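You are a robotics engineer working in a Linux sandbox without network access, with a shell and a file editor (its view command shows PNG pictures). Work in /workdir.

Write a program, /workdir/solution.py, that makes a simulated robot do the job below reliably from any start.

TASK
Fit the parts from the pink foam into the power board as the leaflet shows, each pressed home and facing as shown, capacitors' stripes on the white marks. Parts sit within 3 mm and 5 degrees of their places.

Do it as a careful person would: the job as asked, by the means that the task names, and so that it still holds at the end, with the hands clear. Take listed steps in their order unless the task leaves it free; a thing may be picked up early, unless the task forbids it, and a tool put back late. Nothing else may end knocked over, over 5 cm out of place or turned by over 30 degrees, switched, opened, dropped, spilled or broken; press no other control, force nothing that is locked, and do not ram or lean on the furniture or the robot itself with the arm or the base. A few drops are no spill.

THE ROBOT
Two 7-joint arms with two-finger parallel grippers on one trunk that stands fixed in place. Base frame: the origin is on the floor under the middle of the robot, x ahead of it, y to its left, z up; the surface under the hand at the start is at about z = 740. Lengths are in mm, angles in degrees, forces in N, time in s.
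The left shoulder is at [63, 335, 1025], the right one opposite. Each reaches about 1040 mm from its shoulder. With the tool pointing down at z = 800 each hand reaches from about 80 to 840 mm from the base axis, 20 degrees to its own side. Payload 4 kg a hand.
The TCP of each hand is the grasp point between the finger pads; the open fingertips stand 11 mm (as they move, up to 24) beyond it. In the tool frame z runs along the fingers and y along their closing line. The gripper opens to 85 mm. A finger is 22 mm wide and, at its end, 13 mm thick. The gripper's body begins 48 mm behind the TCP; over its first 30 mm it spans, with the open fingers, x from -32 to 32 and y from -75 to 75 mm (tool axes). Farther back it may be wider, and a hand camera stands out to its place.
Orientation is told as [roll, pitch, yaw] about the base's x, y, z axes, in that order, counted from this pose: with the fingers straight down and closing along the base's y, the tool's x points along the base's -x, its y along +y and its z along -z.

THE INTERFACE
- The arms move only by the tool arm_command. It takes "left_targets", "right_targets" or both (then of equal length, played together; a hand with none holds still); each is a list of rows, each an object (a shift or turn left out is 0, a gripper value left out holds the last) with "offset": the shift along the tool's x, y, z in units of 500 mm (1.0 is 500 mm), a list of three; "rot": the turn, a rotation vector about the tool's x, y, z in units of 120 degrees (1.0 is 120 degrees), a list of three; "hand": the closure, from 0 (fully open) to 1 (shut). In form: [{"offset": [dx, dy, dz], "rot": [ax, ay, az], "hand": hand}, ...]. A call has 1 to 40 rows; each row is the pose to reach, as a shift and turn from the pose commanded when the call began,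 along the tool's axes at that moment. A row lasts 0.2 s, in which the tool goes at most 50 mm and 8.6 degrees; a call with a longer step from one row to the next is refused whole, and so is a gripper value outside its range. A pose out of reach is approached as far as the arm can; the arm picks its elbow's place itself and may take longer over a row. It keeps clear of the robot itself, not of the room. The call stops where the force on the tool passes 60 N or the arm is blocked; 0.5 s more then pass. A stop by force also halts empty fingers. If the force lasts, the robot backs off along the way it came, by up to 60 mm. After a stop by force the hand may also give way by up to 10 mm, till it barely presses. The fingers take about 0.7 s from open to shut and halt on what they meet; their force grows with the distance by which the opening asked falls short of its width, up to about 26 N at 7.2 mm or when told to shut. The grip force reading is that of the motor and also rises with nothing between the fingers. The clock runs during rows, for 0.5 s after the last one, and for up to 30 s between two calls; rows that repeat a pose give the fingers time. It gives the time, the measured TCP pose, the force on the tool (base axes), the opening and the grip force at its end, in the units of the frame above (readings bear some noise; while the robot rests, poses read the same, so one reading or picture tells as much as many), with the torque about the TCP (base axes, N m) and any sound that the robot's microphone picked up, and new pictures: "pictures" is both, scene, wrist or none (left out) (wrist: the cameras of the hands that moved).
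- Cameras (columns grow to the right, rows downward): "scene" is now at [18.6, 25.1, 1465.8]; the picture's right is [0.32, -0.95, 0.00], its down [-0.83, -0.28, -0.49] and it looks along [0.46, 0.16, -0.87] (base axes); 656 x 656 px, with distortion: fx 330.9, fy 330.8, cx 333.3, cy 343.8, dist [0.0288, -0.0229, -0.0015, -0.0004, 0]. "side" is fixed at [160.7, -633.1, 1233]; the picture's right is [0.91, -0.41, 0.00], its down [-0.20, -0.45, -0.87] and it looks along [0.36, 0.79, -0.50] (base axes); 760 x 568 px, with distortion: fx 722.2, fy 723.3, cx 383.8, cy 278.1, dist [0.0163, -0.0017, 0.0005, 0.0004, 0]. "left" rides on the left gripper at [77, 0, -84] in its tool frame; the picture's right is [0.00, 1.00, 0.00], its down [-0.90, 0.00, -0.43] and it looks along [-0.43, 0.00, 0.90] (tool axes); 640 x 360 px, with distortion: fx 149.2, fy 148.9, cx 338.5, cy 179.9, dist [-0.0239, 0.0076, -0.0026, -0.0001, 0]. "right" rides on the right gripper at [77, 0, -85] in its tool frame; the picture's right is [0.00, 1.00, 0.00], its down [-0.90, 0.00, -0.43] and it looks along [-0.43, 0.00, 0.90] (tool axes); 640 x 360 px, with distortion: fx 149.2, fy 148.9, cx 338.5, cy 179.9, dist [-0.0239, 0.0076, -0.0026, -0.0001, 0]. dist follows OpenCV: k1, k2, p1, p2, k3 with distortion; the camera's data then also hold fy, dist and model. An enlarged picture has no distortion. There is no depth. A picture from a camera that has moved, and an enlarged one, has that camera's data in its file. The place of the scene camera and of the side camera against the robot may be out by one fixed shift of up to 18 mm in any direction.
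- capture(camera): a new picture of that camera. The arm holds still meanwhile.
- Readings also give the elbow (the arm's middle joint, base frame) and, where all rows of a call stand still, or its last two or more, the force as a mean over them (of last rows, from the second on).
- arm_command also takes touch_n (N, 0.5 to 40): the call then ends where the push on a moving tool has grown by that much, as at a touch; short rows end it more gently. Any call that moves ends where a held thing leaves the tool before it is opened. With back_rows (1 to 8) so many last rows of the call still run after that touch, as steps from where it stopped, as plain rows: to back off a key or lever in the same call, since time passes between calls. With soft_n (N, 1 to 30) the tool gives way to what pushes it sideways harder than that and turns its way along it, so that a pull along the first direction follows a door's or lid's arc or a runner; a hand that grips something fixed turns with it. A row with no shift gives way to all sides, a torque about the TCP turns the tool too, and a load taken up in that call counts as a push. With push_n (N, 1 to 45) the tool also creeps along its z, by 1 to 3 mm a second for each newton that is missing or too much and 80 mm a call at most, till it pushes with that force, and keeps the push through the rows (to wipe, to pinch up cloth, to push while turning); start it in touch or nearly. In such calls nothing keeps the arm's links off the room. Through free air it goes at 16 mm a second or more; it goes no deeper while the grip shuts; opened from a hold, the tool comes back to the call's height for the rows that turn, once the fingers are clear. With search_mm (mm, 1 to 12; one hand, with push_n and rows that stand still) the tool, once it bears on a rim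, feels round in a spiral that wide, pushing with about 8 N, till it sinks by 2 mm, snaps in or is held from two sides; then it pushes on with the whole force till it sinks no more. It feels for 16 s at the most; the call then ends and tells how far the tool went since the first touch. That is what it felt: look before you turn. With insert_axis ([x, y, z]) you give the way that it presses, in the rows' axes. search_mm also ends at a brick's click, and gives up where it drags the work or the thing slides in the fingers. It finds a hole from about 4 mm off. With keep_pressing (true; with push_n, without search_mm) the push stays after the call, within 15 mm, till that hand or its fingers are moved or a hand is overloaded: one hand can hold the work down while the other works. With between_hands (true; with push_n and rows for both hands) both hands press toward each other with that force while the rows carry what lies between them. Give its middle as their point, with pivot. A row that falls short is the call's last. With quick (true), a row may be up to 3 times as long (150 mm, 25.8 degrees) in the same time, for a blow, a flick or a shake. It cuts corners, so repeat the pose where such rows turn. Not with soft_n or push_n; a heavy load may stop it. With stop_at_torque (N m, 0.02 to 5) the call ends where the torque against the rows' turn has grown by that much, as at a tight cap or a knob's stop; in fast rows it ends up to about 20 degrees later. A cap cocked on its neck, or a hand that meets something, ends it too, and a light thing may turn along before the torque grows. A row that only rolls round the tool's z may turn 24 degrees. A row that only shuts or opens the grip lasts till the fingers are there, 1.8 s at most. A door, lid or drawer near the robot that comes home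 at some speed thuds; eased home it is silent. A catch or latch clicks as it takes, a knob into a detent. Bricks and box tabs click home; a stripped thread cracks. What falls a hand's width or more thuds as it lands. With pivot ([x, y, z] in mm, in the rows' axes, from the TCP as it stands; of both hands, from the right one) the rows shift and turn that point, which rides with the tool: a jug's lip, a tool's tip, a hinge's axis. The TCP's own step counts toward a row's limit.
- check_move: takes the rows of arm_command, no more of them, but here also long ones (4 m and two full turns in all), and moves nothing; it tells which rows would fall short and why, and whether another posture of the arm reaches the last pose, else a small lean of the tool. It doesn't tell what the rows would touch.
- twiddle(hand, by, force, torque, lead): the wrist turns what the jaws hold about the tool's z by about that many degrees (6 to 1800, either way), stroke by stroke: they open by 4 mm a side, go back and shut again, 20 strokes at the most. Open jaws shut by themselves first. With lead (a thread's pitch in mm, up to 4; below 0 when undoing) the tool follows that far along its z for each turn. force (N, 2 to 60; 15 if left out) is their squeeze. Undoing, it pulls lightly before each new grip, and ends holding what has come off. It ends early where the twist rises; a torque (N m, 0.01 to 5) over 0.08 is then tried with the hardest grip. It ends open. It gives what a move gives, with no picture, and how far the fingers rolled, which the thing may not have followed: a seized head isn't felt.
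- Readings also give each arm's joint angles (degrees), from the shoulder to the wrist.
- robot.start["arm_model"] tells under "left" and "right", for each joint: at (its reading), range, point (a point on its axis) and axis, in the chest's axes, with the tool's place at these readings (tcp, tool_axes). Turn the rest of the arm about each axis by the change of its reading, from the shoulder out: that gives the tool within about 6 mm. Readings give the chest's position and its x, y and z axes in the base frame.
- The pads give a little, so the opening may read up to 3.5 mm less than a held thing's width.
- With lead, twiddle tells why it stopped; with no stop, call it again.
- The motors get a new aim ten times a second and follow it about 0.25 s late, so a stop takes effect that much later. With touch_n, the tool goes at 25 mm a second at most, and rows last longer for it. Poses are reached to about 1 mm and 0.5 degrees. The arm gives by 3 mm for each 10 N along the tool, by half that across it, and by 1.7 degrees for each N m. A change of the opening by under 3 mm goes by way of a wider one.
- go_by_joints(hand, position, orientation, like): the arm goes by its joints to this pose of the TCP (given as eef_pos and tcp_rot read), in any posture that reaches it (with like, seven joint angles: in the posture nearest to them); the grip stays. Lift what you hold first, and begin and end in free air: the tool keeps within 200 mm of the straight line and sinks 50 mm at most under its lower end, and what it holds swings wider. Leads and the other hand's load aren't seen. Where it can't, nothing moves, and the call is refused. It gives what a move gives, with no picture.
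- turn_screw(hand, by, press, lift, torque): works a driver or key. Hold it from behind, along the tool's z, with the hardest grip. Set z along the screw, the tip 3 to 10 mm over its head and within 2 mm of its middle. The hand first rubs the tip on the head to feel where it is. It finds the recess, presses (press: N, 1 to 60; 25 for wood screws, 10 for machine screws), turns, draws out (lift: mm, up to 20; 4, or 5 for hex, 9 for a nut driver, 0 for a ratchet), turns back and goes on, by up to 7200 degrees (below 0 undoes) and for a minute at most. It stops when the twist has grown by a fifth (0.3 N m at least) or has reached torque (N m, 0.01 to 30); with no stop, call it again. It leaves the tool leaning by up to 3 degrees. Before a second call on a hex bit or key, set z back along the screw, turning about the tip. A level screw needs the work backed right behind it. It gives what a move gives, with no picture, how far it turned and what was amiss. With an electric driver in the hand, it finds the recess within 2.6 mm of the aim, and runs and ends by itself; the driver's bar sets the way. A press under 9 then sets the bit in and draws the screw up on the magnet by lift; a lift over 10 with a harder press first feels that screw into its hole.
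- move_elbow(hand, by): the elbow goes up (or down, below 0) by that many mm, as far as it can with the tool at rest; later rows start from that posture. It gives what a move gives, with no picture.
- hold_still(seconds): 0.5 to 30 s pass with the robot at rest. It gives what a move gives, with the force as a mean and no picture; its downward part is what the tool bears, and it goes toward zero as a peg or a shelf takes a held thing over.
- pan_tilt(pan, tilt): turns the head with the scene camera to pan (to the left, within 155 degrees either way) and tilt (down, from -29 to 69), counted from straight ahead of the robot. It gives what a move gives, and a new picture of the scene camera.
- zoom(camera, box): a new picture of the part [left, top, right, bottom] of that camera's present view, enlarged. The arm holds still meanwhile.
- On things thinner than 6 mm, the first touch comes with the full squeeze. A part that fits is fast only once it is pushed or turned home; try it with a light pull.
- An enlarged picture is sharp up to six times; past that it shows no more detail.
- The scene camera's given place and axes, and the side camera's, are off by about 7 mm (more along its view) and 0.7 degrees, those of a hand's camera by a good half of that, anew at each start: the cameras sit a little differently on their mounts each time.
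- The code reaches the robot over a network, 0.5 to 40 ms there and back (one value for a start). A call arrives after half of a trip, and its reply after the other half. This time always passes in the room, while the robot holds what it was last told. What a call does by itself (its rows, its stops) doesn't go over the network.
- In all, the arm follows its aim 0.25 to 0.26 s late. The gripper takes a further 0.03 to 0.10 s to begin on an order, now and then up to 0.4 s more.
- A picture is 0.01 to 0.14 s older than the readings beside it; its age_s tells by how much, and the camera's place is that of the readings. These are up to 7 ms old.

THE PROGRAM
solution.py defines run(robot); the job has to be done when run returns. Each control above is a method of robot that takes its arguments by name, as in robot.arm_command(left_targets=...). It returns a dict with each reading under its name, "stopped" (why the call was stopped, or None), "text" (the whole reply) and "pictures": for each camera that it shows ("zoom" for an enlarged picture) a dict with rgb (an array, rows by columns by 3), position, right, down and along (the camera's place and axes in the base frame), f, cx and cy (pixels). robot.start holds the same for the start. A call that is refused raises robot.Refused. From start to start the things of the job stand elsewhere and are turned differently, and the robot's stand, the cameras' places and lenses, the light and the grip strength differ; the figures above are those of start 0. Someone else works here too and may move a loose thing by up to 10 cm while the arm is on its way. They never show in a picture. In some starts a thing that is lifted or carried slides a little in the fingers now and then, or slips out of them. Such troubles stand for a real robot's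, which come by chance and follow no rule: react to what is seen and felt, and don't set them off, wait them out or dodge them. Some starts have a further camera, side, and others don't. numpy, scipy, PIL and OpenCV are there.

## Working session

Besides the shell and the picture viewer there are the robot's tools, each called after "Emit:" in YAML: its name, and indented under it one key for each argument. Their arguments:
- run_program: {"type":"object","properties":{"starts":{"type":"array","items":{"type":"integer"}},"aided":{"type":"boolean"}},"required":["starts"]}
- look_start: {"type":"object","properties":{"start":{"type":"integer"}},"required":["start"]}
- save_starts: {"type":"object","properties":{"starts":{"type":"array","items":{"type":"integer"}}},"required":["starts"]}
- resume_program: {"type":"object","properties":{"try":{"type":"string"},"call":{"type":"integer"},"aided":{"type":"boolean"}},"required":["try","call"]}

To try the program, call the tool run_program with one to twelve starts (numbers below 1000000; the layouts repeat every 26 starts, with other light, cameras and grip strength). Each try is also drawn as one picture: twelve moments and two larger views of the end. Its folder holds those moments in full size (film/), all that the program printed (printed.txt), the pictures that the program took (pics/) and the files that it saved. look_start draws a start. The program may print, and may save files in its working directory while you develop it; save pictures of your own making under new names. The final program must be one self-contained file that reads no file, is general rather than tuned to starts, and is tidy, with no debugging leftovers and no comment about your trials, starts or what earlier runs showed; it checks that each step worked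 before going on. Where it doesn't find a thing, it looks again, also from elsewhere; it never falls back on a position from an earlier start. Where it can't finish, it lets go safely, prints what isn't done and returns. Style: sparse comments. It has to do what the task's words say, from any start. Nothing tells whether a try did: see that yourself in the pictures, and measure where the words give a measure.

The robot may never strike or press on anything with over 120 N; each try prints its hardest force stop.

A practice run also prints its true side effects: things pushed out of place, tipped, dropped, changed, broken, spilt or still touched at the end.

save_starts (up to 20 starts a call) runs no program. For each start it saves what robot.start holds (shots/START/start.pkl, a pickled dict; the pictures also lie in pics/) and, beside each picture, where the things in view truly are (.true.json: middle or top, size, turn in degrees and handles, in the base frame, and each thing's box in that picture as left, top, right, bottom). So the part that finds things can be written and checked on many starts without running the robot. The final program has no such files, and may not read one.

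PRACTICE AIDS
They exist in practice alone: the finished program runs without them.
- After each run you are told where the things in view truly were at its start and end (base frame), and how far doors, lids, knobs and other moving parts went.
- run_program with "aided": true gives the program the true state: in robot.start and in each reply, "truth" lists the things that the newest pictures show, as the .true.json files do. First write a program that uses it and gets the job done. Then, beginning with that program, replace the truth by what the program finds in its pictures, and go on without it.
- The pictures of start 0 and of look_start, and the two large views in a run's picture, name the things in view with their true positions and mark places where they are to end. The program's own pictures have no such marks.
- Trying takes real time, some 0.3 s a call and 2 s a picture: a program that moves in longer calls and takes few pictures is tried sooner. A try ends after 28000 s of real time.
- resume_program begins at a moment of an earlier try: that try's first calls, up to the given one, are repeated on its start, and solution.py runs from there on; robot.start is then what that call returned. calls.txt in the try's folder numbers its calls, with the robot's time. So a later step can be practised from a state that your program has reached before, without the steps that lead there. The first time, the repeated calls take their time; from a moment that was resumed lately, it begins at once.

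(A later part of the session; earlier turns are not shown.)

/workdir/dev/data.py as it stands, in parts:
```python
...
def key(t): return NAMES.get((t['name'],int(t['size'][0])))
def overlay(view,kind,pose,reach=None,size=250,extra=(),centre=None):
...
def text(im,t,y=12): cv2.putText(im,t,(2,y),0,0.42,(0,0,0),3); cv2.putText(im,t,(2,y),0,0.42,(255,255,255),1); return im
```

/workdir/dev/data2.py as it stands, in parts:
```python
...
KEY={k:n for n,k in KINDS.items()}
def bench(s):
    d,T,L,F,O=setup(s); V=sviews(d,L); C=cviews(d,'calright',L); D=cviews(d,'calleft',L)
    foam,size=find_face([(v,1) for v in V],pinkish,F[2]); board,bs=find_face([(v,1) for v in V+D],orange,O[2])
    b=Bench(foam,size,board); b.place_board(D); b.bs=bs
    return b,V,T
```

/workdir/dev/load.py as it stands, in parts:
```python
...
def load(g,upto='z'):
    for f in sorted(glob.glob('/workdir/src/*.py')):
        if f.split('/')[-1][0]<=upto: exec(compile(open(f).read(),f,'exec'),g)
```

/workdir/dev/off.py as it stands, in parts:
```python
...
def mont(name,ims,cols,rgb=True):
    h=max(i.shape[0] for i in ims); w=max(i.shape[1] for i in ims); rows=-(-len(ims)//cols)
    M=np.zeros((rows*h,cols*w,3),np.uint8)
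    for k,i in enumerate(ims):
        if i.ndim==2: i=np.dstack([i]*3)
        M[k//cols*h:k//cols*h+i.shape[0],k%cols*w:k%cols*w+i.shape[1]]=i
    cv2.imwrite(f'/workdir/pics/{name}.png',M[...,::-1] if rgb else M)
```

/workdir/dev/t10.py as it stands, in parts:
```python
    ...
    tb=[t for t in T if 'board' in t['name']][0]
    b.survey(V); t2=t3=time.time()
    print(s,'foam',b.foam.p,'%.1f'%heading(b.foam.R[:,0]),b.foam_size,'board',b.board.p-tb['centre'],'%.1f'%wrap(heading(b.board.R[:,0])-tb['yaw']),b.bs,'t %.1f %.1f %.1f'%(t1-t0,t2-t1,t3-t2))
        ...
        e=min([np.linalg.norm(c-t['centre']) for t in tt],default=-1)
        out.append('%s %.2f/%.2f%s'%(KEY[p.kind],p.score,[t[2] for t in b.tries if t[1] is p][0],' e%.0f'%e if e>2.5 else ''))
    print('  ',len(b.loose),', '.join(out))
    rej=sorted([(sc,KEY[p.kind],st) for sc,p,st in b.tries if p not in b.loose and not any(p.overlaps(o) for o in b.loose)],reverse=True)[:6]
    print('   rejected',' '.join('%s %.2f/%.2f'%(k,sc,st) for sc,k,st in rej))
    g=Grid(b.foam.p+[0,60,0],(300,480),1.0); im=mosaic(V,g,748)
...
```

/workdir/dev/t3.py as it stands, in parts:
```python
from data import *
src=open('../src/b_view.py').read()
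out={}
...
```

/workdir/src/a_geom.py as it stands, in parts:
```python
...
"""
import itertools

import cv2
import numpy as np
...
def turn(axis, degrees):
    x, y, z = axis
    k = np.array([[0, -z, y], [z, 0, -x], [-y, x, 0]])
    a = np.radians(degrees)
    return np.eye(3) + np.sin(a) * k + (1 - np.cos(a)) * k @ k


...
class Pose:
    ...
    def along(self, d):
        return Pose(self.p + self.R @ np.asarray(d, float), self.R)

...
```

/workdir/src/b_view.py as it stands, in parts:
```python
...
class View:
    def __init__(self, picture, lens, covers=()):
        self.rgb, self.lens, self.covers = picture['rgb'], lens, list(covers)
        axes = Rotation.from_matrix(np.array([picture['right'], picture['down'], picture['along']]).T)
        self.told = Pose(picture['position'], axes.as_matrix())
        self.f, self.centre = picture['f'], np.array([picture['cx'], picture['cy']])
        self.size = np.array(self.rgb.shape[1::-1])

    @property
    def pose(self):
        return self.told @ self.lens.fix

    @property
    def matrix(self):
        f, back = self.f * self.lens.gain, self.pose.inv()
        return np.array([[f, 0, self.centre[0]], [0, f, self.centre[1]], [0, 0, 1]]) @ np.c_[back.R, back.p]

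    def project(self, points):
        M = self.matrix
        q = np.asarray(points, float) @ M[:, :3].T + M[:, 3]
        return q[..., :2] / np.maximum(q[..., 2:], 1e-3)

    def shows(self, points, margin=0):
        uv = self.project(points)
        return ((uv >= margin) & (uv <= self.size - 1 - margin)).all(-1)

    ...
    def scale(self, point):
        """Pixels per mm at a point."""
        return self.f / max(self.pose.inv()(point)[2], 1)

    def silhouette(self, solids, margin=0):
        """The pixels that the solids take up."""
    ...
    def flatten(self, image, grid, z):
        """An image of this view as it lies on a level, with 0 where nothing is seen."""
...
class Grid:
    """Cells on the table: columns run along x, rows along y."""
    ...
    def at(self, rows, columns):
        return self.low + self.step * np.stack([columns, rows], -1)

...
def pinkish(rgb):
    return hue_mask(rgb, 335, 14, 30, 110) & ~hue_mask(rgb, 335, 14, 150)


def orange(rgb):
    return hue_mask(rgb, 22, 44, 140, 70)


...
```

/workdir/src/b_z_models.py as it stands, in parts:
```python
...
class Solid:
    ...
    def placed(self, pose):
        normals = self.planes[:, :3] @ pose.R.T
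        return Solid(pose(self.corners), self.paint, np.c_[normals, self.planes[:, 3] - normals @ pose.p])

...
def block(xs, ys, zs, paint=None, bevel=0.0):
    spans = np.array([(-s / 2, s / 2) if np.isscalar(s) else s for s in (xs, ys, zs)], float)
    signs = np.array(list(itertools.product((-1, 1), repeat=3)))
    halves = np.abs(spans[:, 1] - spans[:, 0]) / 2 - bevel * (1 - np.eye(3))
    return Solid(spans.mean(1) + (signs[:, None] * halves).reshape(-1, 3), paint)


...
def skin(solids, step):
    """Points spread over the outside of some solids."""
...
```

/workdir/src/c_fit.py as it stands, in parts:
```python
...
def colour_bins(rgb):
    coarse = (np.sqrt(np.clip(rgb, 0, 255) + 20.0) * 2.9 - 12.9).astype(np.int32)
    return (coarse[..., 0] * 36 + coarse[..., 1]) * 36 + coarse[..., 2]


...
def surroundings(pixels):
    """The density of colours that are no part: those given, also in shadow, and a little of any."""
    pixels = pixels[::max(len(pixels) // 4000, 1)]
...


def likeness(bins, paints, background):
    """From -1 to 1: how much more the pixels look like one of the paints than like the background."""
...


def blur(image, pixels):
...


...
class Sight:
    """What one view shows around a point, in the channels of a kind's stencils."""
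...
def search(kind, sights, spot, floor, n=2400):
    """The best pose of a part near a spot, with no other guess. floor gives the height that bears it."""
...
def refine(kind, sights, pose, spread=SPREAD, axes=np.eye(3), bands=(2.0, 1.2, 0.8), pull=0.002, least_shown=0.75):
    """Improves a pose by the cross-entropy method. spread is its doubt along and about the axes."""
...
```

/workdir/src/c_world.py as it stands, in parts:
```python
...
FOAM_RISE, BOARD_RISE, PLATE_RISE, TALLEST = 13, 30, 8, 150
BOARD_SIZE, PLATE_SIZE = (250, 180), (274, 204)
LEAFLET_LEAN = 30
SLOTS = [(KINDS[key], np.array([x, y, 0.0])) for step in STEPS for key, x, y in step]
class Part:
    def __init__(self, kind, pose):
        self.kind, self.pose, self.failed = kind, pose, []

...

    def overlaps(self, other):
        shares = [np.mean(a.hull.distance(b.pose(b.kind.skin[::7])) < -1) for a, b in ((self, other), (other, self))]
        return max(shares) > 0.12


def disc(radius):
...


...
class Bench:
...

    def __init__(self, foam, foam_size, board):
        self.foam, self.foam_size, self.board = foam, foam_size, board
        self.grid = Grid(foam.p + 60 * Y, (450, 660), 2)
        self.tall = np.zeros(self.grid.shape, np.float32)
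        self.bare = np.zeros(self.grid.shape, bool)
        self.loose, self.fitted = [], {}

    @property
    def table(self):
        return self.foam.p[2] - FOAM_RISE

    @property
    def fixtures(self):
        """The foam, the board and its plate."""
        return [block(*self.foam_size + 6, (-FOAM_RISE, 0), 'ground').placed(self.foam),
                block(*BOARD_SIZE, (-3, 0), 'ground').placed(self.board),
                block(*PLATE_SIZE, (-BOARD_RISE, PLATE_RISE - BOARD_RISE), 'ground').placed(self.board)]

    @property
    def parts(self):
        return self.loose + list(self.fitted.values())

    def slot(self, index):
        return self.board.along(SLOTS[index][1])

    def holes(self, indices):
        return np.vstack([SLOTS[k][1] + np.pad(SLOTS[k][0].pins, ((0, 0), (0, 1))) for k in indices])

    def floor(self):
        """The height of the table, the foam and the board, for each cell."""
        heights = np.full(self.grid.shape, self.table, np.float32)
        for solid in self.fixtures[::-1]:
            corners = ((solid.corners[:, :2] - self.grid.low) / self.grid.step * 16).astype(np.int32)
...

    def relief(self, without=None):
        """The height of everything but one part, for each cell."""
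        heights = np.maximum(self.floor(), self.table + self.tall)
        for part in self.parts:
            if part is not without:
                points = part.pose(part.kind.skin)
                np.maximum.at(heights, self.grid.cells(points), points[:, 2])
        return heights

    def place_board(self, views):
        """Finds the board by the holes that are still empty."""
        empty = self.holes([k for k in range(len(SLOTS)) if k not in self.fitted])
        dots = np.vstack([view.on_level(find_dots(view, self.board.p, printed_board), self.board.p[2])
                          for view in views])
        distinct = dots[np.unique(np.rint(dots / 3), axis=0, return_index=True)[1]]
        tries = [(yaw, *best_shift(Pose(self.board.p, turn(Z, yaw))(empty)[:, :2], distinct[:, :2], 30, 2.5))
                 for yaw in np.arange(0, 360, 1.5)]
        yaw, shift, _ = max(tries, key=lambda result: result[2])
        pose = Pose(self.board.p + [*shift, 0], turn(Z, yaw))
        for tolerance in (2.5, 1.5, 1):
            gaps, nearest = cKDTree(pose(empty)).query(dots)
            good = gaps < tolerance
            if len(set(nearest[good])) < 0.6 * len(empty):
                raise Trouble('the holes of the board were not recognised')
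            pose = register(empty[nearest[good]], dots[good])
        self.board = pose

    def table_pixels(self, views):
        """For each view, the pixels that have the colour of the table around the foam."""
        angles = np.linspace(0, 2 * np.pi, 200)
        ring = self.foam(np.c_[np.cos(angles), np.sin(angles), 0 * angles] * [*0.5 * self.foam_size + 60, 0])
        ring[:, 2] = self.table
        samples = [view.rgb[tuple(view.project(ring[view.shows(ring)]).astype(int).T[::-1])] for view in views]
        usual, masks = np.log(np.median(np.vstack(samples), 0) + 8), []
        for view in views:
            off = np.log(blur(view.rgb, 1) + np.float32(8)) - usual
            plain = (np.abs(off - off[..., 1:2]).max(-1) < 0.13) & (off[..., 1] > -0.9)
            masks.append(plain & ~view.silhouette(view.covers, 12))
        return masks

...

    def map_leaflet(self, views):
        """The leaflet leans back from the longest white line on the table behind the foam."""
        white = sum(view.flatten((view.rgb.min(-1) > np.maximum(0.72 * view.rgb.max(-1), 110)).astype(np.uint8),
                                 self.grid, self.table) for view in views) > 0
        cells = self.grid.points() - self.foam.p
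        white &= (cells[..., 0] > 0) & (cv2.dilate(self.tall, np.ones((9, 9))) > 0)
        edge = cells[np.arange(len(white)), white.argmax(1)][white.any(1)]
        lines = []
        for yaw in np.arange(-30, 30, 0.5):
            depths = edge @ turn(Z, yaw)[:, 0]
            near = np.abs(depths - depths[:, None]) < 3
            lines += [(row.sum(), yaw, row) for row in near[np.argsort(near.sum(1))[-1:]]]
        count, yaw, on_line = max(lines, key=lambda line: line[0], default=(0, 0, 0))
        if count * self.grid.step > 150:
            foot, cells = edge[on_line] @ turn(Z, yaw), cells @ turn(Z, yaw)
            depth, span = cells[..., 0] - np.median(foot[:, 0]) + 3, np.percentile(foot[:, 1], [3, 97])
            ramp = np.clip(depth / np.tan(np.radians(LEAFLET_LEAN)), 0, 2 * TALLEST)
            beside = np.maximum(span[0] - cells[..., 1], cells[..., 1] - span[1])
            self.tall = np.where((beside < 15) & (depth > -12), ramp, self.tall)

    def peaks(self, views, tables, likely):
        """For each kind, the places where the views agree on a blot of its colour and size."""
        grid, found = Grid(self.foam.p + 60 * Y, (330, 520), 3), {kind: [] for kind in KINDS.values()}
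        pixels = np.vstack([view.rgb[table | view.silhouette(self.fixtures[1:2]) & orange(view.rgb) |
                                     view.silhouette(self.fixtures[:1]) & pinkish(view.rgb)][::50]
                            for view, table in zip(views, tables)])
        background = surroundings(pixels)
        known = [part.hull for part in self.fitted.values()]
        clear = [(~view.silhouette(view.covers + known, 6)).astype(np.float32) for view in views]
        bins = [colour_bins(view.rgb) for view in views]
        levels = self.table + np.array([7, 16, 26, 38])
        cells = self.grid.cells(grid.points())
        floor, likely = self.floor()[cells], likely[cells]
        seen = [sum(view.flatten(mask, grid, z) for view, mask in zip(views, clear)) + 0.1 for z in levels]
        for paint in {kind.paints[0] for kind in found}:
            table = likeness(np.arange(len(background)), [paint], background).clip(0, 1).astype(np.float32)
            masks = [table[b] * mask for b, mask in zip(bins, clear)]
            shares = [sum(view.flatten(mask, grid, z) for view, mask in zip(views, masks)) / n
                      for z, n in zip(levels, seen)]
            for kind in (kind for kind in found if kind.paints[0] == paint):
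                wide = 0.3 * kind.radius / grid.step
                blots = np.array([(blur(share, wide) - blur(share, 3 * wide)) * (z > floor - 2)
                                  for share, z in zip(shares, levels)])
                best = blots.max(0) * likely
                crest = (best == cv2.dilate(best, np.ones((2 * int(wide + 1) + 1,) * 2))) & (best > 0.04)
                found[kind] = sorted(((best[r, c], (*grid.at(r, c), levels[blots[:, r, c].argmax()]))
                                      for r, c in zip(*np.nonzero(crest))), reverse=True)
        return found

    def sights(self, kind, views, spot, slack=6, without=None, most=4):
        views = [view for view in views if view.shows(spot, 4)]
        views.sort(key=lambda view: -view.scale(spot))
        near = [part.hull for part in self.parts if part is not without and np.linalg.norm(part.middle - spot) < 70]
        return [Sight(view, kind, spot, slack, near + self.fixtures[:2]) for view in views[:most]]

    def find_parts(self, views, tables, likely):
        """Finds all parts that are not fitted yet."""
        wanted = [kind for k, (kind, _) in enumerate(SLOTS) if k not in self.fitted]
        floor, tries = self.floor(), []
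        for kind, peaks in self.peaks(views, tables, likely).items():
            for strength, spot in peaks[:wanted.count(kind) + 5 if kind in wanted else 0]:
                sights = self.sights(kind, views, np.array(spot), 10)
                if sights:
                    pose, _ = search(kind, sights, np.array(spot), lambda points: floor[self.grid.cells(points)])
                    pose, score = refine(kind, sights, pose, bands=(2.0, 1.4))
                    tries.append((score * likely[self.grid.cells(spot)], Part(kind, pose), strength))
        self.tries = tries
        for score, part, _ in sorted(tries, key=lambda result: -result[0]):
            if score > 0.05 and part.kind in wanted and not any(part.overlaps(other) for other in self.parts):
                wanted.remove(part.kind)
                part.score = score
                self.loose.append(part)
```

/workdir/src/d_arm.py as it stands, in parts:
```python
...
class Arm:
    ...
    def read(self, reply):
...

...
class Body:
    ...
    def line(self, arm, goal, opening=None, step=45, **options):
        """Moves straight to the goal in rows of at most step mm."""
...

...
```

View /workdir/pics/a.png

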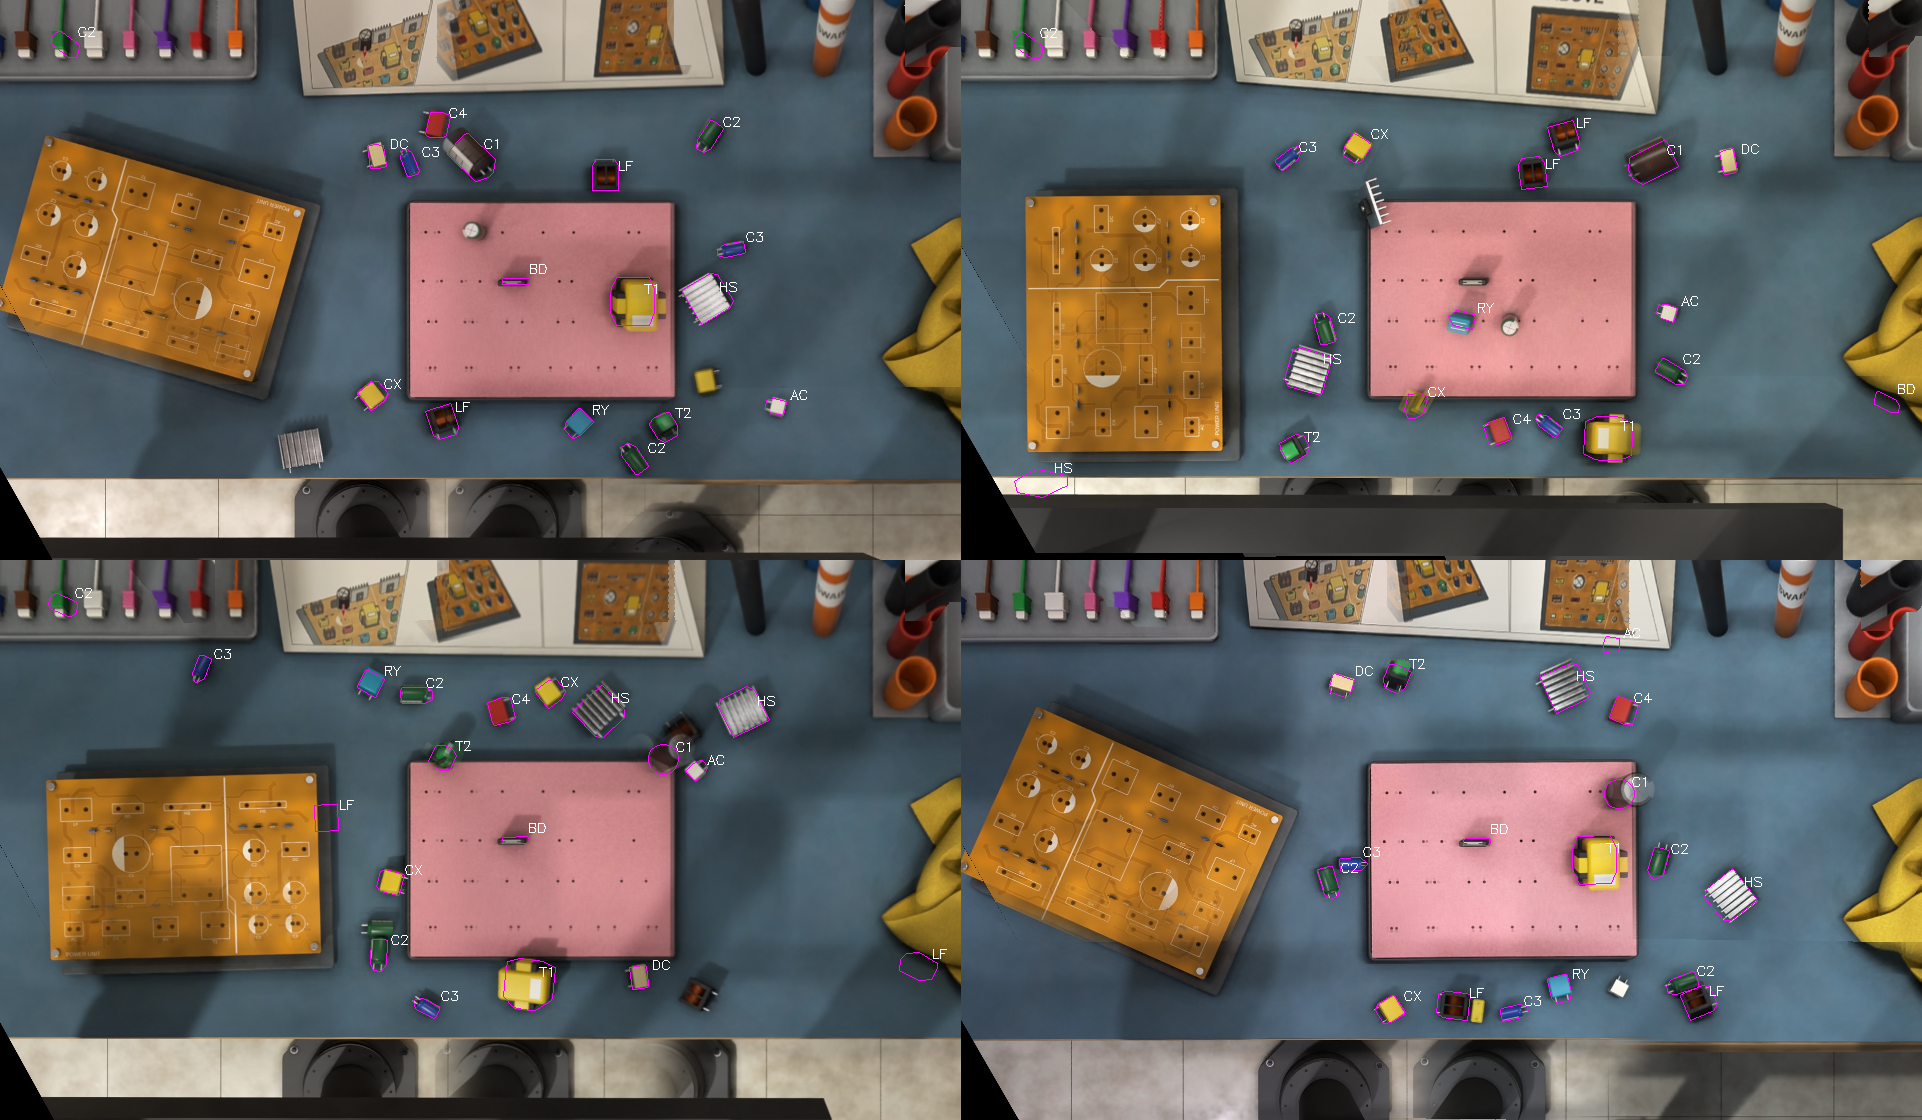

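```bash
cd /workdir; python3 - <<'E'
s=open('src/c_world.py').read()
a=s.index("    def table_pixels(self, views):"); b=s.index("    def map_leaflet")
s=s[:a]+'''    def ground_pixels(self, views):
        """For each view, the pixels that show the bare table, foam or board."""
        angles = np.linspace(0, 2 * np.pi, 200)
        ring = self.foam(np.c_[np.cos(angles), np.sin(angles), 0 * angles] * [*0.5 * self.foam_size + 60, 0])
        ring[:, 2] = self.table
        samples = [view.rgb[tuple(view.project(ring[view.shows(ring)]).astype(int).T[::-1])] for view in views]
        usual, masks = np.log(np.median(np.vstack(samples), 0) + 8), []
        for view in views:
            off = np.log(blur(view.rgb, 1) + np.float32(8)) - usual
            table = (np.abs(off - off[..., 1:2]).max(-1) < 0.13) & (off[..., 1] > -0.9)
            foam, board = (view.silhouette([solid]) for solid in self.fixtures[:2])
            masks.append((table | foam & pinkish(view.rgb) | board & orange(view.rgb)) & ~view.silhouette(view.covers, 12))
        return masks

    def survey(self, views):
        """Finds the loose parts and whatever else stands about."""
        grounds, self.loose = self.ground_pixels(views), []
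        for extra, least in ((1, 0.17), (3, 0.1), (5, 0.03)):
            self.find_parts(views, grounds, extra, least)
        self.map_obstacles(views, grounds)
        self.map_leaflet(views)

    def carve(self, views, grounds, rises):
        """Bounds the height of unknown things: the way to any bit of ground that is seen is free."""
        known = self.fixtures + [part.hull for part in self.parts]
        masks = [cv2.erode((ground | view.silhouette(known, 5)).astype(np.uint8), np.ones((5, 5)))
                 for view, ground in zip(views, grounds)]
        lowest = np.full(self.grid.shape, TALLEST, np.float32)
        for rise in rises[::-1]:
            for view, mask in zip(views, masks):
                lowest[view.flatten(mask, self.grid, self.table + rise) > 0] = rise
        return lowest

    def map_obstacles(self, views, grounds):
        lowest = self.carve(views, grounds, range(0, TALLEST, 10))
        bare = cv2.morphologyEx((lowest == 0).astype(np.uint8), cv2.MORPH_OPEN, disc(3)) > 0
        ahead = np.indices(self.grid.shape)[1] - np.percentile(bare.argmax(1)[bare.any(1)], 30)
        self.bare = bare & (ahead > 0)
        self.tall = cv2.dilate(np.where((cv2.medianBlur(lowest, 5) > 30) & (ahead > 6), lowest, 0), disc(2))

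'''+s[b:]
a=s.index("    def peaks(self"); b=s.index("    def sights")
s=s[:a]+'''    def paint_shares(self, views, grounds, kind, grid, levels):
        """For some levels, how far the views agree that the cells have the colours of a kind."""
        background = surroundings(np.vstack([view.rgb[ground][::50] for view, ground in zip(views, grounds)]))
        tables = [likeness(np.s_[:], paints, background).clip(0, 1).astype(np.float32)
                  for paints in (kind.paints[:1], kind.paints)]
        table, total = np.stack([*tables, np.ones_like(tables[0])], -1), 0
        for view in views:
            rims = view.silhouette(self.fixtures[::2], 2) & ~view.silhouette(self.faces)
            clear = ~(view.silhouette(view.covers + [part.hull for part in self.parts], 3) | rims & (view.rgb.max(-1) < 70))
            image = table[view.bins] * clear[..., None]
            total = total + np.array([view.flatten(image, grid, z) for z in levels])
        return total[..., :2] / (total[..., 2:] + 0.3)

    def openness(self, bare, kind):
        """For each cell, how much of a ring around a part there would be free."""
        reach = int(kind.radius / self.grid.step)
        ring = (disc(reach + 5) - np.pad(disc(reach), 5)).astype(np.float32)
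        share = cv2.filter2D(bare.astype(np.float32), -1, ring / ring.sum())
        return (0.3 + 0.7 * share) ** 2 * np.where(self.floor() > self.foam.p[2] + 10, 0.6, 1)

    def blots(self, views, grounds, kind, openness):
        """The places where a part of a kind may be, the likeliest first."""
        grid, levels = Grid(self.foam.p + 60 * Y, (330, 520), 3), self.table + np.array([7, 16, 26, 38])
        cells, wide = self.grid.cells(grid.points()), 0.3 * kind.radius / grid.step
        floor, strengths = self.floor()[cells], []
        for share, z in zip(self.paint_shares(views, grounds, kind, grid, levels), levels):
            contrast = (blur(share, wide) - blur(share, 3 * wide)).clip(0)
            strengths.append(np.sqrt(contrast.prod(-1)) * openness[cells] * (z > floor - 2))
        best, level = np.max(strengths, 0), np.argmax(strengths, 0)
        rows, columns = np.nonzero((best == cv2.dilate(best, disc(int(wide + 2)))) & (best > 0.02))
        order = np.argsort(-best[rows, columns])
        return np.c_[grid.at(rows, columns), levels[level[rows, columns]]][order]

    def rests(self, part, floor):
        """From 1 down: how well a part lies on the ground."""
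        points = part.pose(part.kind.skin)
        gaps = points[:, 2] - floor[self.grid.cells(points)]
        sunk = -np.percentile(gaps[part.kind.skin[:, 2] > 0], 3)
        return 0.4 + 0.6 * np.exp(-(max(gaps.min() - 2, sunk - 2, 0) / 4) ** 2)

'''+s[b:]
a=s.index("    def find_parts")
s=s[:a]+'''    def find_parts(self, views, grounds, extra, least):
        """Looks for the parts that are still missing, at so many more places than there are parts."""
        wanted = [kind for k, (kind, _) in enumerate(SLOTS) if k not in self.fitted]
        for part in self.loose:
            wanted.remove(part.kind)
        floor, tries, bare = self.floor(), [], self.carve(views, grounds, [3]) == 3
        for kind in dict.fromkeys(wanted):
            openness = self.openness(bare, kind)
            spots = [spot for spot in self.blots(views, grounds, kind, openness)
                     if all(other is not kind or np.linalg.norm(spot - place) > 15 for other, place in self.phantoms)]
            for spot in spots[:wanted.count(kind) + extra]:
                sights = self.sights(kind, views, spot, 10)
                if sights:
                    pose, _ = search(kind, sights, spot, lambda points: floor[self.grid.cells(points)])
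                    pose, score = refine(kind, sights, pose, bands=(2.0, 1.4))
                    part = Part(kind, pose)
                    tries.append((score * openness[self.grid.cells(part.middle)] * self.rests(part, floor), part, score))
        self.tries = getattr(self, 'tries', []) + tries
        for score, part, _ in sorted(tries, key=lambda result: -result[0]):
            if score > least and part.kind in wanted and not any(part.overlaps(other) for other in self.parts):
                wanted.remove(part.kind)
                part.score = score
                self.loose.append(part)
'''
s=s.replace("self.loose, self.fitted = [], {}","self.loose, self.fitted, self.phantoms = [], {}, []")
s=s.replace('''    @property
    def parts(self):''','''    @property
    def faces(self):
        return [block(*size, (-0.1, 0)).placed(pose) for pose, size in ((self.foam, self.foam_size), (self.board, BOARD_SIZE))]

    @property
    def parts(self):''')
open('src/c_world.py','w').write(s)
s=open('src/b_view.py').read()
s=s.replace('''    @property
    def matrix(self):''','''    @cached_property
    def bins(self):
        return colour_bins(self.rgb).astype(np.uint16)

    @property
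    def matrix(self):''')
open('src/b_view.py','w').write(s)
s=open('src/a_geom.py').read()
s=s.replace("import itertools\n","import itertools\nfrom functools import cached_property\n")
open('src/a_geom.py','w').write(s)
E
export OMP_NUM_THREADS=1; (python3 dev/t10.py 1 20 2 10 13 15 > /tmp/o1 2>&1 &  python3 dev/t10.py 9 16 19 21 22 24 >/tmp/o2 2>&1; wait); cat /tmp/o1 /tmp/o2 | sed 's/foam.*\] t/t/; s,/0\.[0-9]*,,g; s/ 0\./ ./g'
```

```text
1 t 4.8 59.2 .0
   19 DC .50, HS .37, HS .36, C1 .36, T2 .35, LF .34, C4 .33, T1 .30, C2 .29, AC .28 e8, C3 .26, BD .26 e332, CX .21 e5, C2 .20, CX .18 e8, RY .19, C2 .18, C3 .16, LF .30 e5
   rejected C3 .17 AC .14 RY .12 HS .09 LF .09 LF .08
20 t 5.0 32.4 .0
   19 DC .48 e6, BD .39, AC .38, T2 .34, LF .33, HS .33, CX .31, RY .29, C3 .29, C4 .28 e5, C3 .27 e7, C1 .27, HS .25, T1 .24, LF .23 e133, C2 .23, CX .22 e7, C2 .13 e10, C2 .20
   rejected C2 .02 DC .02 CX .02 C2 .01 C3 -0.02/-0.06
2 t 4.1 33.0 .0
   19 HS .44, LF .44, LF .44, AC .41 e8, BD .39, T2 .39, C3 .38, C1 .36, DC .36 e4, RY .36, C2 .35, T1 .34, C4 .27 e8, CX .23, C3 .22 e5, C2 .19, HS .18, C2 .17, CX .17
   rejected CX .15 HS .05 C4 .04 CX .02 C2 .01 RY -0.00/-0.01
10 t 3.6 38.7 .0
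   19 T2 .45, DC .42, C1 .39, AC .38, HS .37, C4 .33, CX .32, C2 .29, C3 .28, C3 .28, CX .21 e8, C2 .20 e6, BD .18 e131, LF .44, LF .43, T1 .24, C2 .16, RY .15, HS .08
   rejected LF .20 RY .14 LF .09 LF .09 HS .06 HS .05
13 t 3.9 27.9 .0
   19 HS .44, HS .42, AC .42 e8, DC .41, T1 .41, BD .39, T2 .35, C1 .35, C3 .35, LF .34, C3 .32, C2 .31, C2 .28, C4 .27, RY .27, C2 .27, CX .25, CX .22, LF .27 e5
   rejected LF .09 LF .06 LF .03 C3 -0.03/-0.08 RY -0.03/-0.06 C4 -0.07/-0.12
15 t 4.1 27.5 .0
   19 C1 .49, AC .48, LF .46, RY .44, DC .43, T2 .39, T1 .39, LF .38, C3 .36, BD .28 e326, C4 .27, HS .26, C2 .25, CX .23, CX .22, C3 .17, C2 .17 e5, HS .32, C2 .20
   rejected HS .19 C2 .00 HS .00 RY -0.02/-0.05 C3 -0.03/-0.11 C1 -0.09/-0.15
9 t 4.7 51.4 .0
   19 LF .40, HS .40, BD .40, LF .39, C2 .33, T2 .32, HS .32, DC .30, C2 .29, C4 .29, AC .28, T1 .26, RY .25, CX .25 e6, CX .24 e5, C3 .21, C2 .18, C3 .20, C1 .15
   rejected HS .12 CX .08 C1 .05 C4 .03 DC .03 C3 .03
16 t 4.7 36.3 .0
   19 AC .52, DC .37 e6, BD .36, C3 .34, C3 .34, HS .33, T2 .31, CX .31, C2 .30, T1 .27, C4 .27 e3, HS .27, CX .27 e5, LF .24 e472, RY .23, C1 .21, C2 .18, LF .45, C2 .26
   rejected C2 .15 BD .10 CX .09 LF .06 LF .04 LF .04
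19 t 4.7 28.5 .0
   19 DC .47, AC .45, LF .42, C2 .42, BD .41, T2 .40, HS .40, C4 .39, RY .38, T1 .37, CX .33, C1 .33, C2 .33, C3 .32, C3 .27, LF .27 e379, HS .26, CX .23, C2 .20 e5
   rejected C2 .16 AC .05 C2 .03 C4 .02 CX .01 C2 .00
21 t 4.0 25.3 .0
   19 DC .44, LF .40, T1 .37, C3 .35, RY .35, T2 .35, HS .34, AC .34 e6, LF .32, C3 .32, C2 .29, C2 .27, BD .26 e324, HS .25, C1 .24, CX .24 e6, C4 .20, CX .20 e5, C2 .23
   rejected C1 .18 C2 .14 DC .08 C4 .02 C2 .01 RY -0.01/-0.03
22 t 4.4 34.0 .0
   19 BD .44, T2 .42, HS .41, AC .39, HS .37, C3 .36, T1 .36, RY .34, DC .33 e7, C1 .32, C3 .32, C4 .28, C2 .22 e6, C2 .21, LF .31, LF .28 e382, CX .17, C2 .13, CX .03 e430
   rejected RY .25 LF .24 C1 .18 LF .07 LF .06 LF .06
24 t 4.0 28.5 .0
   19 AC .42, C1 .42, DC .41, T1 .41, BD .40, LF .39, C2 .39, HS .39, T2 .38, LF .34, RY .31 e6, C3 .31, C3 .29, C2 .23, C2 .21, CX .19, C4 .17 e7, HS .24, CX .13
   rejected C1 .18 HS .10 HS .06 HS .05 CX .02 CX .02
```

```bash
cd /workdir; cat > dev/t12.py <<'E'
from data2 import *
ims=[]
for s in map(int,sys.argv[1:]):
    b,V,T=bench(s); D=pickle.load(open(f'/tmp/bench{s}.pkl','rb'))
    for n,p,R in D['parts']:
        k=KINDS[n]; q=Pose(p,R); tt=[t for t in T if key(t)==n]
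        if tt and min(np.linalg.norm(q(k.middle)-t['centre']) for t in tt)>20:
            S=b.sights(k,V,q(k.middle),10); print(s,n,q(k.middle),len(S))
            ims+=([text(overlay(x.view,k,q,size=150,reach=45),f'{s} {n}') for x in S[:4]]+[np.zeros((151,151,3),np.uint8)]*4)[:4]
mont('a',ims,12)
E
OMP_NUM_THREADS=1 python3 dev/t12.py 1 20 10 15 16 19 21 22
```

```text
1 BD [ 668.79 -389.75  753.15] 3
20 LF [ 663.88 -388.01  754.69] 3
10 BD [460.82  18.04 762.06] 4
15 BD [ 714.42 -235.25  748.94] 3
16 LF [ 815.7  -338.3   751.92] 3
19 LF [ 766.15 -289.24  753.25] 3
21 BD [ 612.35 -334.73  750.88] 3
22 LF [ 717.09 -339.07  752.16] 3
22 CX [541.03 364.54 760.36] 2
```

View /workdir/pics/a.png

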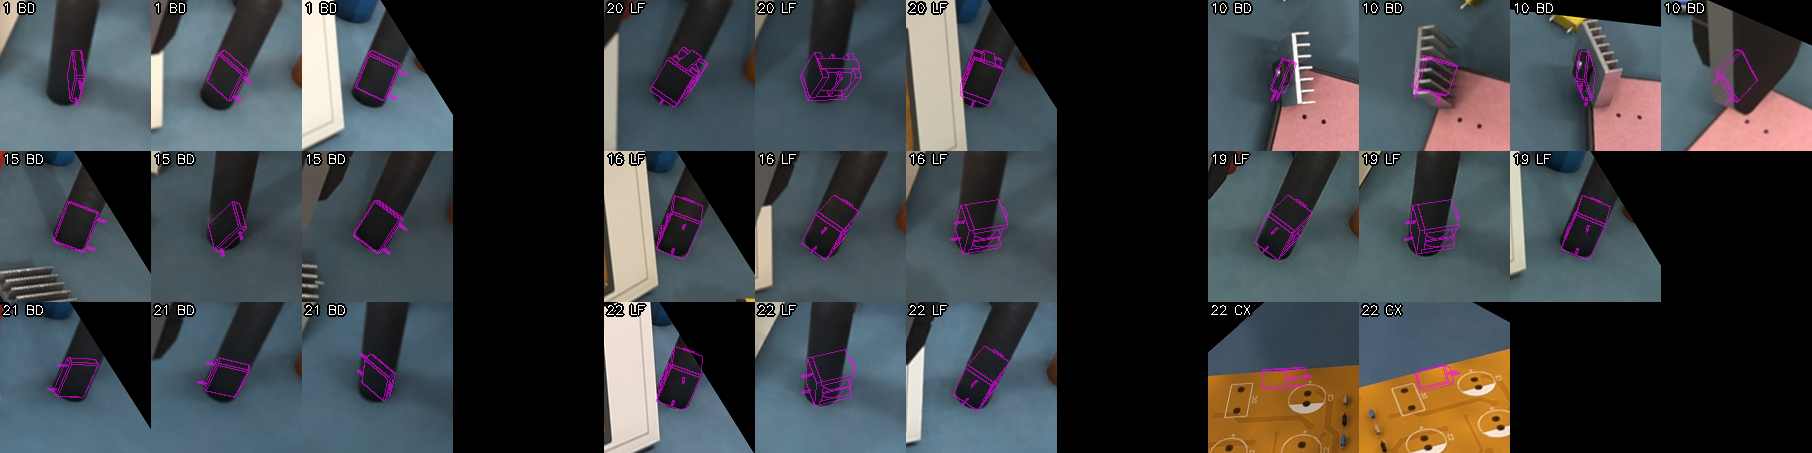

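```bash
cd /workdir; python3 - <<'E'
s=open('src/c_world.py').read()
a=s.index("    def ground_pixels(self, views):")
s=s[:a]+'''    def sights(self, kind, views, spot, slack=6, without=None, most=4):
        views = sorted((view for view in views if view.shows(spot, 4)), key=lambda view: -view.scale(spot))
        near = [part.hull for part in self.parts if part is not without and np.linalg.norm(part.middle - spot) < 70]
        return [Sight(view, kind, spot, slack, near + self.fixtures[:2]) for view in views[:most]]

    def search(self, kind, sights, spot):
        return search(kind, sights, spot, lambda points: self.floor[self.grid.cells(points)])[0]

    def rests(self, part):
        """From 1 down: how well a part lies on the ground."""
        points = part.pose(part.kind.skin)
        gaps = points[:, 2] - self.floor[self.grid.cells(points)]
        sunk = -np.percentile(gaps[part.kind.skin[:, 2] > 0], 3)
        return 0.4 + 0.6 * np.exp(-(max(gaps.min() - 2, sunk - 2, 0) / 4) ** 2)


class Survey:
    """Finds the loose parts, and whatever else stands about, in views of the whole bench."""

    def __init__(self, bench, views):
        self.bench, self.views, self.grid = bench, views, bench.grid
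        self.grounds = self.ground_pixels()
        self.background = surroundings(np.vstack([view.rgb[mask][::50] for view, mask in zip(views, self.grounds)]))

    def ground_pixels(self):
        """For each view, the pixels that show the bare table, foam or board."""
        bench, angles = self.bench, np.linspace(0, 2 * np.pi, 200)
        ring = bench.foam(np.c_[np.cos(angles), np.sin(angles), -np.ones(200)] * [*bench.foam_size / 2 + 60, FOAM_RISE])
        samples = [view.rgb[tuple(view.project(ring[view.shows(ring)]).astype(int).T[::-1])] for view in self.views]
        usual, masks = np.log(np.median(np.vstack(samples), 0) + 8).astype(np.float32), []
        for view in self.views:
            red, green, blue = cv2.split(np.log(blur(view.rgb, 1) + np.float32(8)) - usual)
            table = (np.abs(red - green) < 0.13) & (np.abs(blue - green) < 0.13) & (green > -0.9)
            foam, board = (view.silhouette([face]) for face in bench.faces)
            ground = table | foam & pinkish(view.rgb) | board & orange(view.rgb)
            masks.append(ground & ~view.silhouette(view.covers, 12))
        return masks

    def carve(self, rises):
        """Bounds the height of unknown things: the way to any bit of ground that is seen is free."""
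        known = self.bench.fixtures + [part.hull for part in self.bench.parts]
        masks = [cv2.erode((ground | view.silhouette(known, 5)).astype(np.uint8), disc(2))
                 for view, ground in zip(self.views, self.grounds)]
        lowest = np.full(self.grid.shape, TALLEST, np.float32)
        for rise in rises[::-1]:
            for view, mask in zip(self.views, masks):
                lowest[view.flatten(mask, self.grid, self.bench.table + rise) > 0] = rise
        return lowest

    def map_obstacles(self):
        lowest = self.carve(range(0, TALLEST, 10))
        bare = cv2.morphologyEx((lowest == 0).astype(np.uint8), cv2.MORPH_OPEN, disc(3)) > 0
        ahead = np.indices(self.grid.shape)[1] - np.percentile(bare.argmax(1)[bare.any(1)], 30)
        self.bench.bare = bare & (ahead > 0)
        tall = cv2.dilate(np.where((cv2.medianBlur(lowest, 5) > 30) & (ahead > 6), lowest, 0), disc(2))
        self.bench.tall = self.with_leaflet(tall)

    def with_leaflet(self, tall):
        """The leaflet leans back from the longest white line on the table behind the foam."""
        whites = [(view.rgb.min(-1) > np.maximum(0.72 * view.rgb.max(-1), 110)).astype(np.uint8) for view in self.views]
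        white = sum(view.flatten(mask, self.grid, self.bench.table) for view, mask in zip(self.views, whites)) > 0
        cells = self.grid.points() - self.bench.foam.p
        white &= (cells[..., 0] > 0) & (cv2.dilate(tall, disc(4)) > 0)
        edge, lines = cells[np.arange(len(white)), white.argmax(1)][white.any(1)], []
        for yaw in np.arange(-30, 30, 0.5):
            depths = edge @ turn(Z, yaw)[:, 0]
            near = np.abs(depths - depths[:, None]) < 3
            lines += [(row.sum(), yaw, row) for row in near[np.argsort(near.sum(1))[-1:]]]
        count, yaw, on_line = max(lines, key=lambda line: line[0], default=(0, 0, 0))
        if count * self.grid.step < 150:
            return tall
        foot, cells = edge[on_line] @ turn(Z, yaw), cells @ turn(Z, yaw)
        depth, span = cells[..., 0] - np.median(foot[:, 0]) + 3, np.percentile(foot[:, 1], [3, 97])
        ramp = np.clip(depth / np.tan(np.radians(LEAFLET_LEAN)), 0, 2 * TALLEST)
        return np.where((cells[..., 1] > span[0] - 15) & (cells[..., 1] < span[1] + 15) & (depth > -12), ramp, tall)

    def openness(self, lowest, kind):
        """For each cell, how likely a place it is for a part: ringed by ground, and with nothing over it."""
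        reach = int(kind.radius / self.grid.step)
        ring = (disc(reach + 5) - np.pad(disc(reach), 5)).astype(np.float32)
        share = cv2.filter2D((lowest < 10).astype(np.float32), -1, ring / ring.sum())
        covered = cv2.dilate(cv2.medianBlur(lowest, 3), disc(9)) == TALLEST
        return (0.3 + 0.7 * share) ** 2 * np.where(covered, 0.4, np.where(self.bench.floor > self.bench.table + 20, 0.6, 1))

    def unexplained(self, view):
        """The pixels that show no hand, no known part and no dark rim of the foam or the board."""
        bench = self.bench
        rims = view.silhouette(bench.fixtures[::2], 2) & ~view.silhouette(bench.faces) & (view.rgb[..., 1] < 70)
        return ~(rims | view.silhouette(view.covers + [part.hull for part in bench.parts], 3))

    def blots(self, kind, clear, openness):
        """The places where the views agree on a blot of a kind's colours and size, and their strengths."""
        grid, levels = Grid(self.bench.foam.p + 60 * Y, (330, 520), 3), self.bench.table + np.array([7, 16, 26, 38])
        table = [likeness(np.s_[:], paints, self.background).clip(0, 1) for paints in (kind.paints[:1], kind.paints)]
        table, total = np.pad(np.array([*table, np.ones_like(table[0])], np.float32).T, ((0, 1), (0, 0))), 0
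        for view, mask in zip(self.views, clear):
            image = cv2.resize(np.take(table, np.where(mask, view.bins, len(table) - 1)[::2, ::2], 0), view.size)
            total = total + np.array([view.flatten(image, grid, z) for z in levels])
        cells, wide, strengths = self.grid.cells(grid.points()), 0.3 * kind.radius / grid.step, []
        for share, z in zip(total[..., :2] / (total[..., 2:] + 0.3), levels):
            contrast = (blur(share, wide) - blur(share, 3 * wide)).clip(0)
            strengths.append(np.sqrt(contrast.prod(-1)) * openness[cells] * (z > self.bench.floor[cells] - 2))
        best, level = np.max(strengths, 0), np.argmax(strengths, 0)
        rows, columns = np.nonzero((best == cv2.dilate(best, disc(int(wide + 2)))) & (best > 0.02))
        order = np.argsort(-best[rows, columns])
        return zip(np.c_[grid.at(rows, columns), levels[level[rows, columns]]][order], best[rows, columns][order])

    def find_parts(self):
        """Fits models at the likeliest places, then at the places that these leave unexplained."""
        bench, tries, tried = self.bench, [], list(self.bench.phantoms)
        wanted = [kind for k, (kind, _) in enumerate(SLOTS) if k not in bench.fitted]
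        bench.loose = []
        for least in (0.15, 0.1, 0.1, 0.03):
            lowest, clear = self.carve([3, 60, 90]), [self.unexplained(view) for view in self.views]
            for kind in dict.fromkeys(wanted):
                missing = wanted.count(kind) - sum(part.kind is kind for part in bench.loose)
                if not missing and (least < 0.1 or all(p.score > 0.3 for p in bench.loose if p.kind is kind)):
                    continue
                openness = self.openness(lowest, kind)
                spots = [spot for spot, strength in self.blots(kind, clear, openness)
                         if (missing or strength > 0.15) and
                         all(other is not kind or np.linalg.norm(spot - place) > 6 for other, place in tried)]
                for spot in spots[:missing + 1]:
                    tried.append((kind, spot))
                    sights = bench.sights(kind, self.views, spot, 10)
                    if sights:
                        part = Part(kind, *refine(kind, sights, bench.search(kind, sights, spot), bands=(2.0, 1.4)))
                        part.score *= openness[self.grid.cells(part.middle)] * bench.rests(part)
                        tries.append(part)
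            bench.loose, left = [], list(wanted)
            for part in sorted(tries, key=lambda part: -part.score * part.kind.radius ** 0.5):
                if part.score > least and part.kind in left and not any(map(part.overlaps, bench.parts)):
                    left.remove(part.kind)
                    bench.loose.append(part)
        self.tries = tries
'''
s=s.replace("""    def __init__(self, kind, pose):
        self.kind, self.pose, self.failed = kind, pose, []""","""    def __init__(self, kind, pose, score=1.0):
        self.kind, self.pose, self.score, self.failed = kind, pose, score, []""")
s=s.replace("""    def overlaps(self, other):
""","""    def overlaps(self, other):
        if np.linalg.norm(self.middle - other.middle) > self.kind.radius + other.kind.radius:
            return False
""")
a=s.index("    def __init__(self, foam, foam_size, board):"); b=s.index("    def relief(self")
s=s[:a]+'''    def __init__(self, foam, foam_size, board):
        self.foam, self.foam_size, self.table = foam, foam_size, foam.p[2] - FOAM_RISE
        self.grid = Grid(foam.p + 60 * Y, (450, 660), 2)
        self.tall = np.zeros(self.grid.shape, np.float32)
        self.bare = np.zeros(self.grid.shape, bool)
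        self.loose, self.fitted, self.phantoms = [], {}, []
        self.set_board(board)

    def set_board(self, board):
        self.board = board
        self.fixtures = [block(*self.foam_size + 6, (-FOAM_RISE, 0), 'ground').placed(self.foam),
                         block(*BOARD_SIZE, (-3, 0), 'ground').placed(board),
                         block(*PLATE_SIZE, (-BOARD_RISE, PLATE_RISE - BOARD_RISE), 'ground').placed(board)]
        self.faces = [block(*self.foam_size, (-0.1, 0)).placed(self.foam), self.fixtures[1]]
        self.floor = np.full(self.grid.shape, self.table, np.float32)
        for solid in self.fixtures[::-1]:
            corners = ((solid.corners[:, :2] - self.grid.low) / self.grid.step * 16).astype(np.int32)
            cv2.fillConvexPoly(self.floor, cv2.convexHull(corners), solid.corners[:, 2].max(), shift=4)
        for index, part in self.fitted.items():
            part.pose = self.slot(index)

    @property
    def parts(self):
        return self.loose + list(self.fitted.values())

    def slot(self, index):
        return self.board.along(SLOTS[index][1])

    def holes(self, indices):
        return np.vstack([SLOTS[k][1] + np.pad(SLOTS[k][0].pins, ((0, 0), (0, 1))) for k in indices])

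'''+s[b:]
s=s.replace("np.maximum(self.floor(), self.table + self.tall)","np.maximum(self.floor, self.table + self.tall)").replace("        self.board = pose\n","        self.set_board(pose)\n")
open('src/c_world.py','w').write(s)
s=open('dev/t10.py').read()
s=s.replace("b.survey(V);","sv=Survey(b,V); sv.find_parts(); sv.map_obstacles();")
s=s.replace("'%s %.2f/%.2f%s'%(KEY[p.kind],p.score,[t[2] for t in b.tries if t[1] is p][0],","'%s %.2f%s'%(KEY[p.kind],p.score,")
s=s.replace("(sc,KEY[p.kind],st) for sc,p,st in b.tries if","(p.score,KEY[p.kind]) for p in sv.tries if").replace("'%s %.2f/%.2f'%(k,sc,st) for sc,k,st in rej","'%s %.2f'%(k,sc) for sc,k in rej").replace("if e>2.5","if e>12").replace("len(b.loose),","len(b.loose),len(sv.tries),")
open('dev/t10.py','w').write(s)
E
export OMP_NUM_THREADS=1; (python3 dev/t10.py 1 20 2 10 13 15 > /tmp/o1 2>&1 &  python3 dev/t10.py 9 16 19 21 22 24 >/tmp/o2 2>&1; wait); cat /tmp/o1 /tmp/o2 | sed 's/foam.*\] t/t/; s/ 0\./ ./g'
```

```text
1 t 4.9 40.9 .0
   19 44 HS .38, C1 .38, DC .50, HS .37, T1 .31, LF .34, T2 .36, C4 .33, C2 .28, BD .26, C3 .27, AC .28, C2 .21, CX .21, C2 .19, CX .18, RY .16, LF .15, C3 .08
   rejected AC .14 BD .10 LF .09 HS .07 LF .07 AC .07
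20 t 3.8 25.5 .0
   19 50 BD .40, HS .32, HS .31, DC .39, AC .40, T1 .23, T2 .32, C4 .31, CX .31, LF .28, LF .28, C1 .22, C2 .25, C3 .24, C2 .19, C2 .14, RY .10, CX .09, C3 .08
   rejected BD .12 LF .09 DC .07 CX .03 CX .03 CX .03
2 t 3.9 21.2 .0
   19 40 HS .41, T1 .36, LF .44, C1 .38, LF .43, BD .40, T2 .38, AC .41, C2 .34, RY .36, C3 .33, DC .33, CX .24, C3 .24, HS .18, C2 .17, CX .17, C2 .14, C4 .12
   rejected DC .11 HS .05 CX -0.02 C2 -0.03 C4 -0.04 CX -0.07
10 t 3.9 25.3 .0
   19 47 HS .39, LF .42, T2 .45, C1 .36, BD .39, DC .43, T1 .25, HS .27, AC .38, C3 .33, C4 .31, C2 .28, CX .29, C3 .27, C2 .22, CX .21, C2 .18, LF .10 e366, RY .10
   rejected LF .10 LF .10 BD .09 BD .07 HS .07 LF .05
13 t 3.6 20.0 .0
   19 38 HS .45, T1 .39, HS .42, AC .51, C1 .34, BD .41, LF .36, DC .42, LF .31, C2 .33, C2 .32, T2 .33, C3 .32, C3 .31, C4 .25, CX .26, C2 .23, CX .21, RY .11
   rejected LF .07 CX .06 CX .01 RY -0.00 RY -0.01 C4 -0.02
15 t 4.0 22.8 .0
   19 44 C1 .48, T1 .39, BD .41, AC .49, RY .42, T2 .39, HS .30, LF .33, C3 .35, HS .27, C2 .28, C4 .25, CX .23, CX .22, C3 .21, LF .19, C2 .18, C2 .16, DC .14 e485
   rejected HS .12 LF .07 HS .04 DC .02 CX .02 CX .01
9 t 4.6 37.4 .0
   19 41 HS .38, LF .39, BD .40, HS .32, LF .37, C2 .33, T2 .32, C2 .28, C4 .29, CX .29, DC .30, RY .26, AC .28, CX .23, C3 .23, C3 .16, C1 .12, T1 .11, C2 .13
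   rejected HS .09 CX .08 C1 .06 DC .05 AC .03 AC .02
16 t 3.9 23.4 .0
   19 41 LF .43, AC .53, HS .36, BD .37, T1 .25, DC .36, HS .27, C3 .34, T2 .32, CX .32, C3 .31, CX .29, C1 .21, C2 .23, RY .23, C2 .17, C2 .17, LF .12, C4 .11
   rejected BD .09 LF .08 CX .08 LF .07 LF .05 HS .04
19 t 4.7 20.5 .0
   19 40 HS .40, T1 .36, DC .48, LF .41, C2 .40, LF .38, T2 .40, AC .46, BD .38, RY .39, C4 .37, CX .35, HS .27, C2 .32, C3 .31, C2 .21, CX .22, C1 .13, C3 .10
   rejected LF .10 BD .07 HS .06 HS .04 AC .02 C4 .01
21 t 4.0 22.8 .0
   19 37 T1 .34, LF .42, BD .44, DC .45, HS .32, T2 .36, LF .32, RY .34, C3 .34, HS .26, C1 .25, C2 .28, AC .31, C3 .27, C2 .25, CX .23, CX .21, C4 .17, C2 .14
   rejected DC .12 BD .09 CX .09 HS .05 C4 .00 C3 -0.06
22 t 3.9 25.0 .0
   19 46 HS .41, T1 .36, BD .44, LF .40, C1 .31, AC .41, RY .34, C3 .33, C3 .33, DC .33, C2 .29, C4 .25, C2 .20, C2 .20, HS .15, T2 .17, CX .16, LF .11 e233, CX .07
   rejected HS .08 LF .08 HS .07 LF .06 LF .06 CX .02
24 t 3.8 23.3 .0
   18 42 T1 .41, C1 .42, HS .39, LF .41, BD .38, DC .40, LF .34, AC .42, RY .33, C3 .29, C3 .28, HS .20, C2 .23, C2 .21, C4 .19, C2 .16, CX .16, T2 .15
   rejected HS .12 HS .10 CX .03 CX .01 CX .01 CX .01
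```

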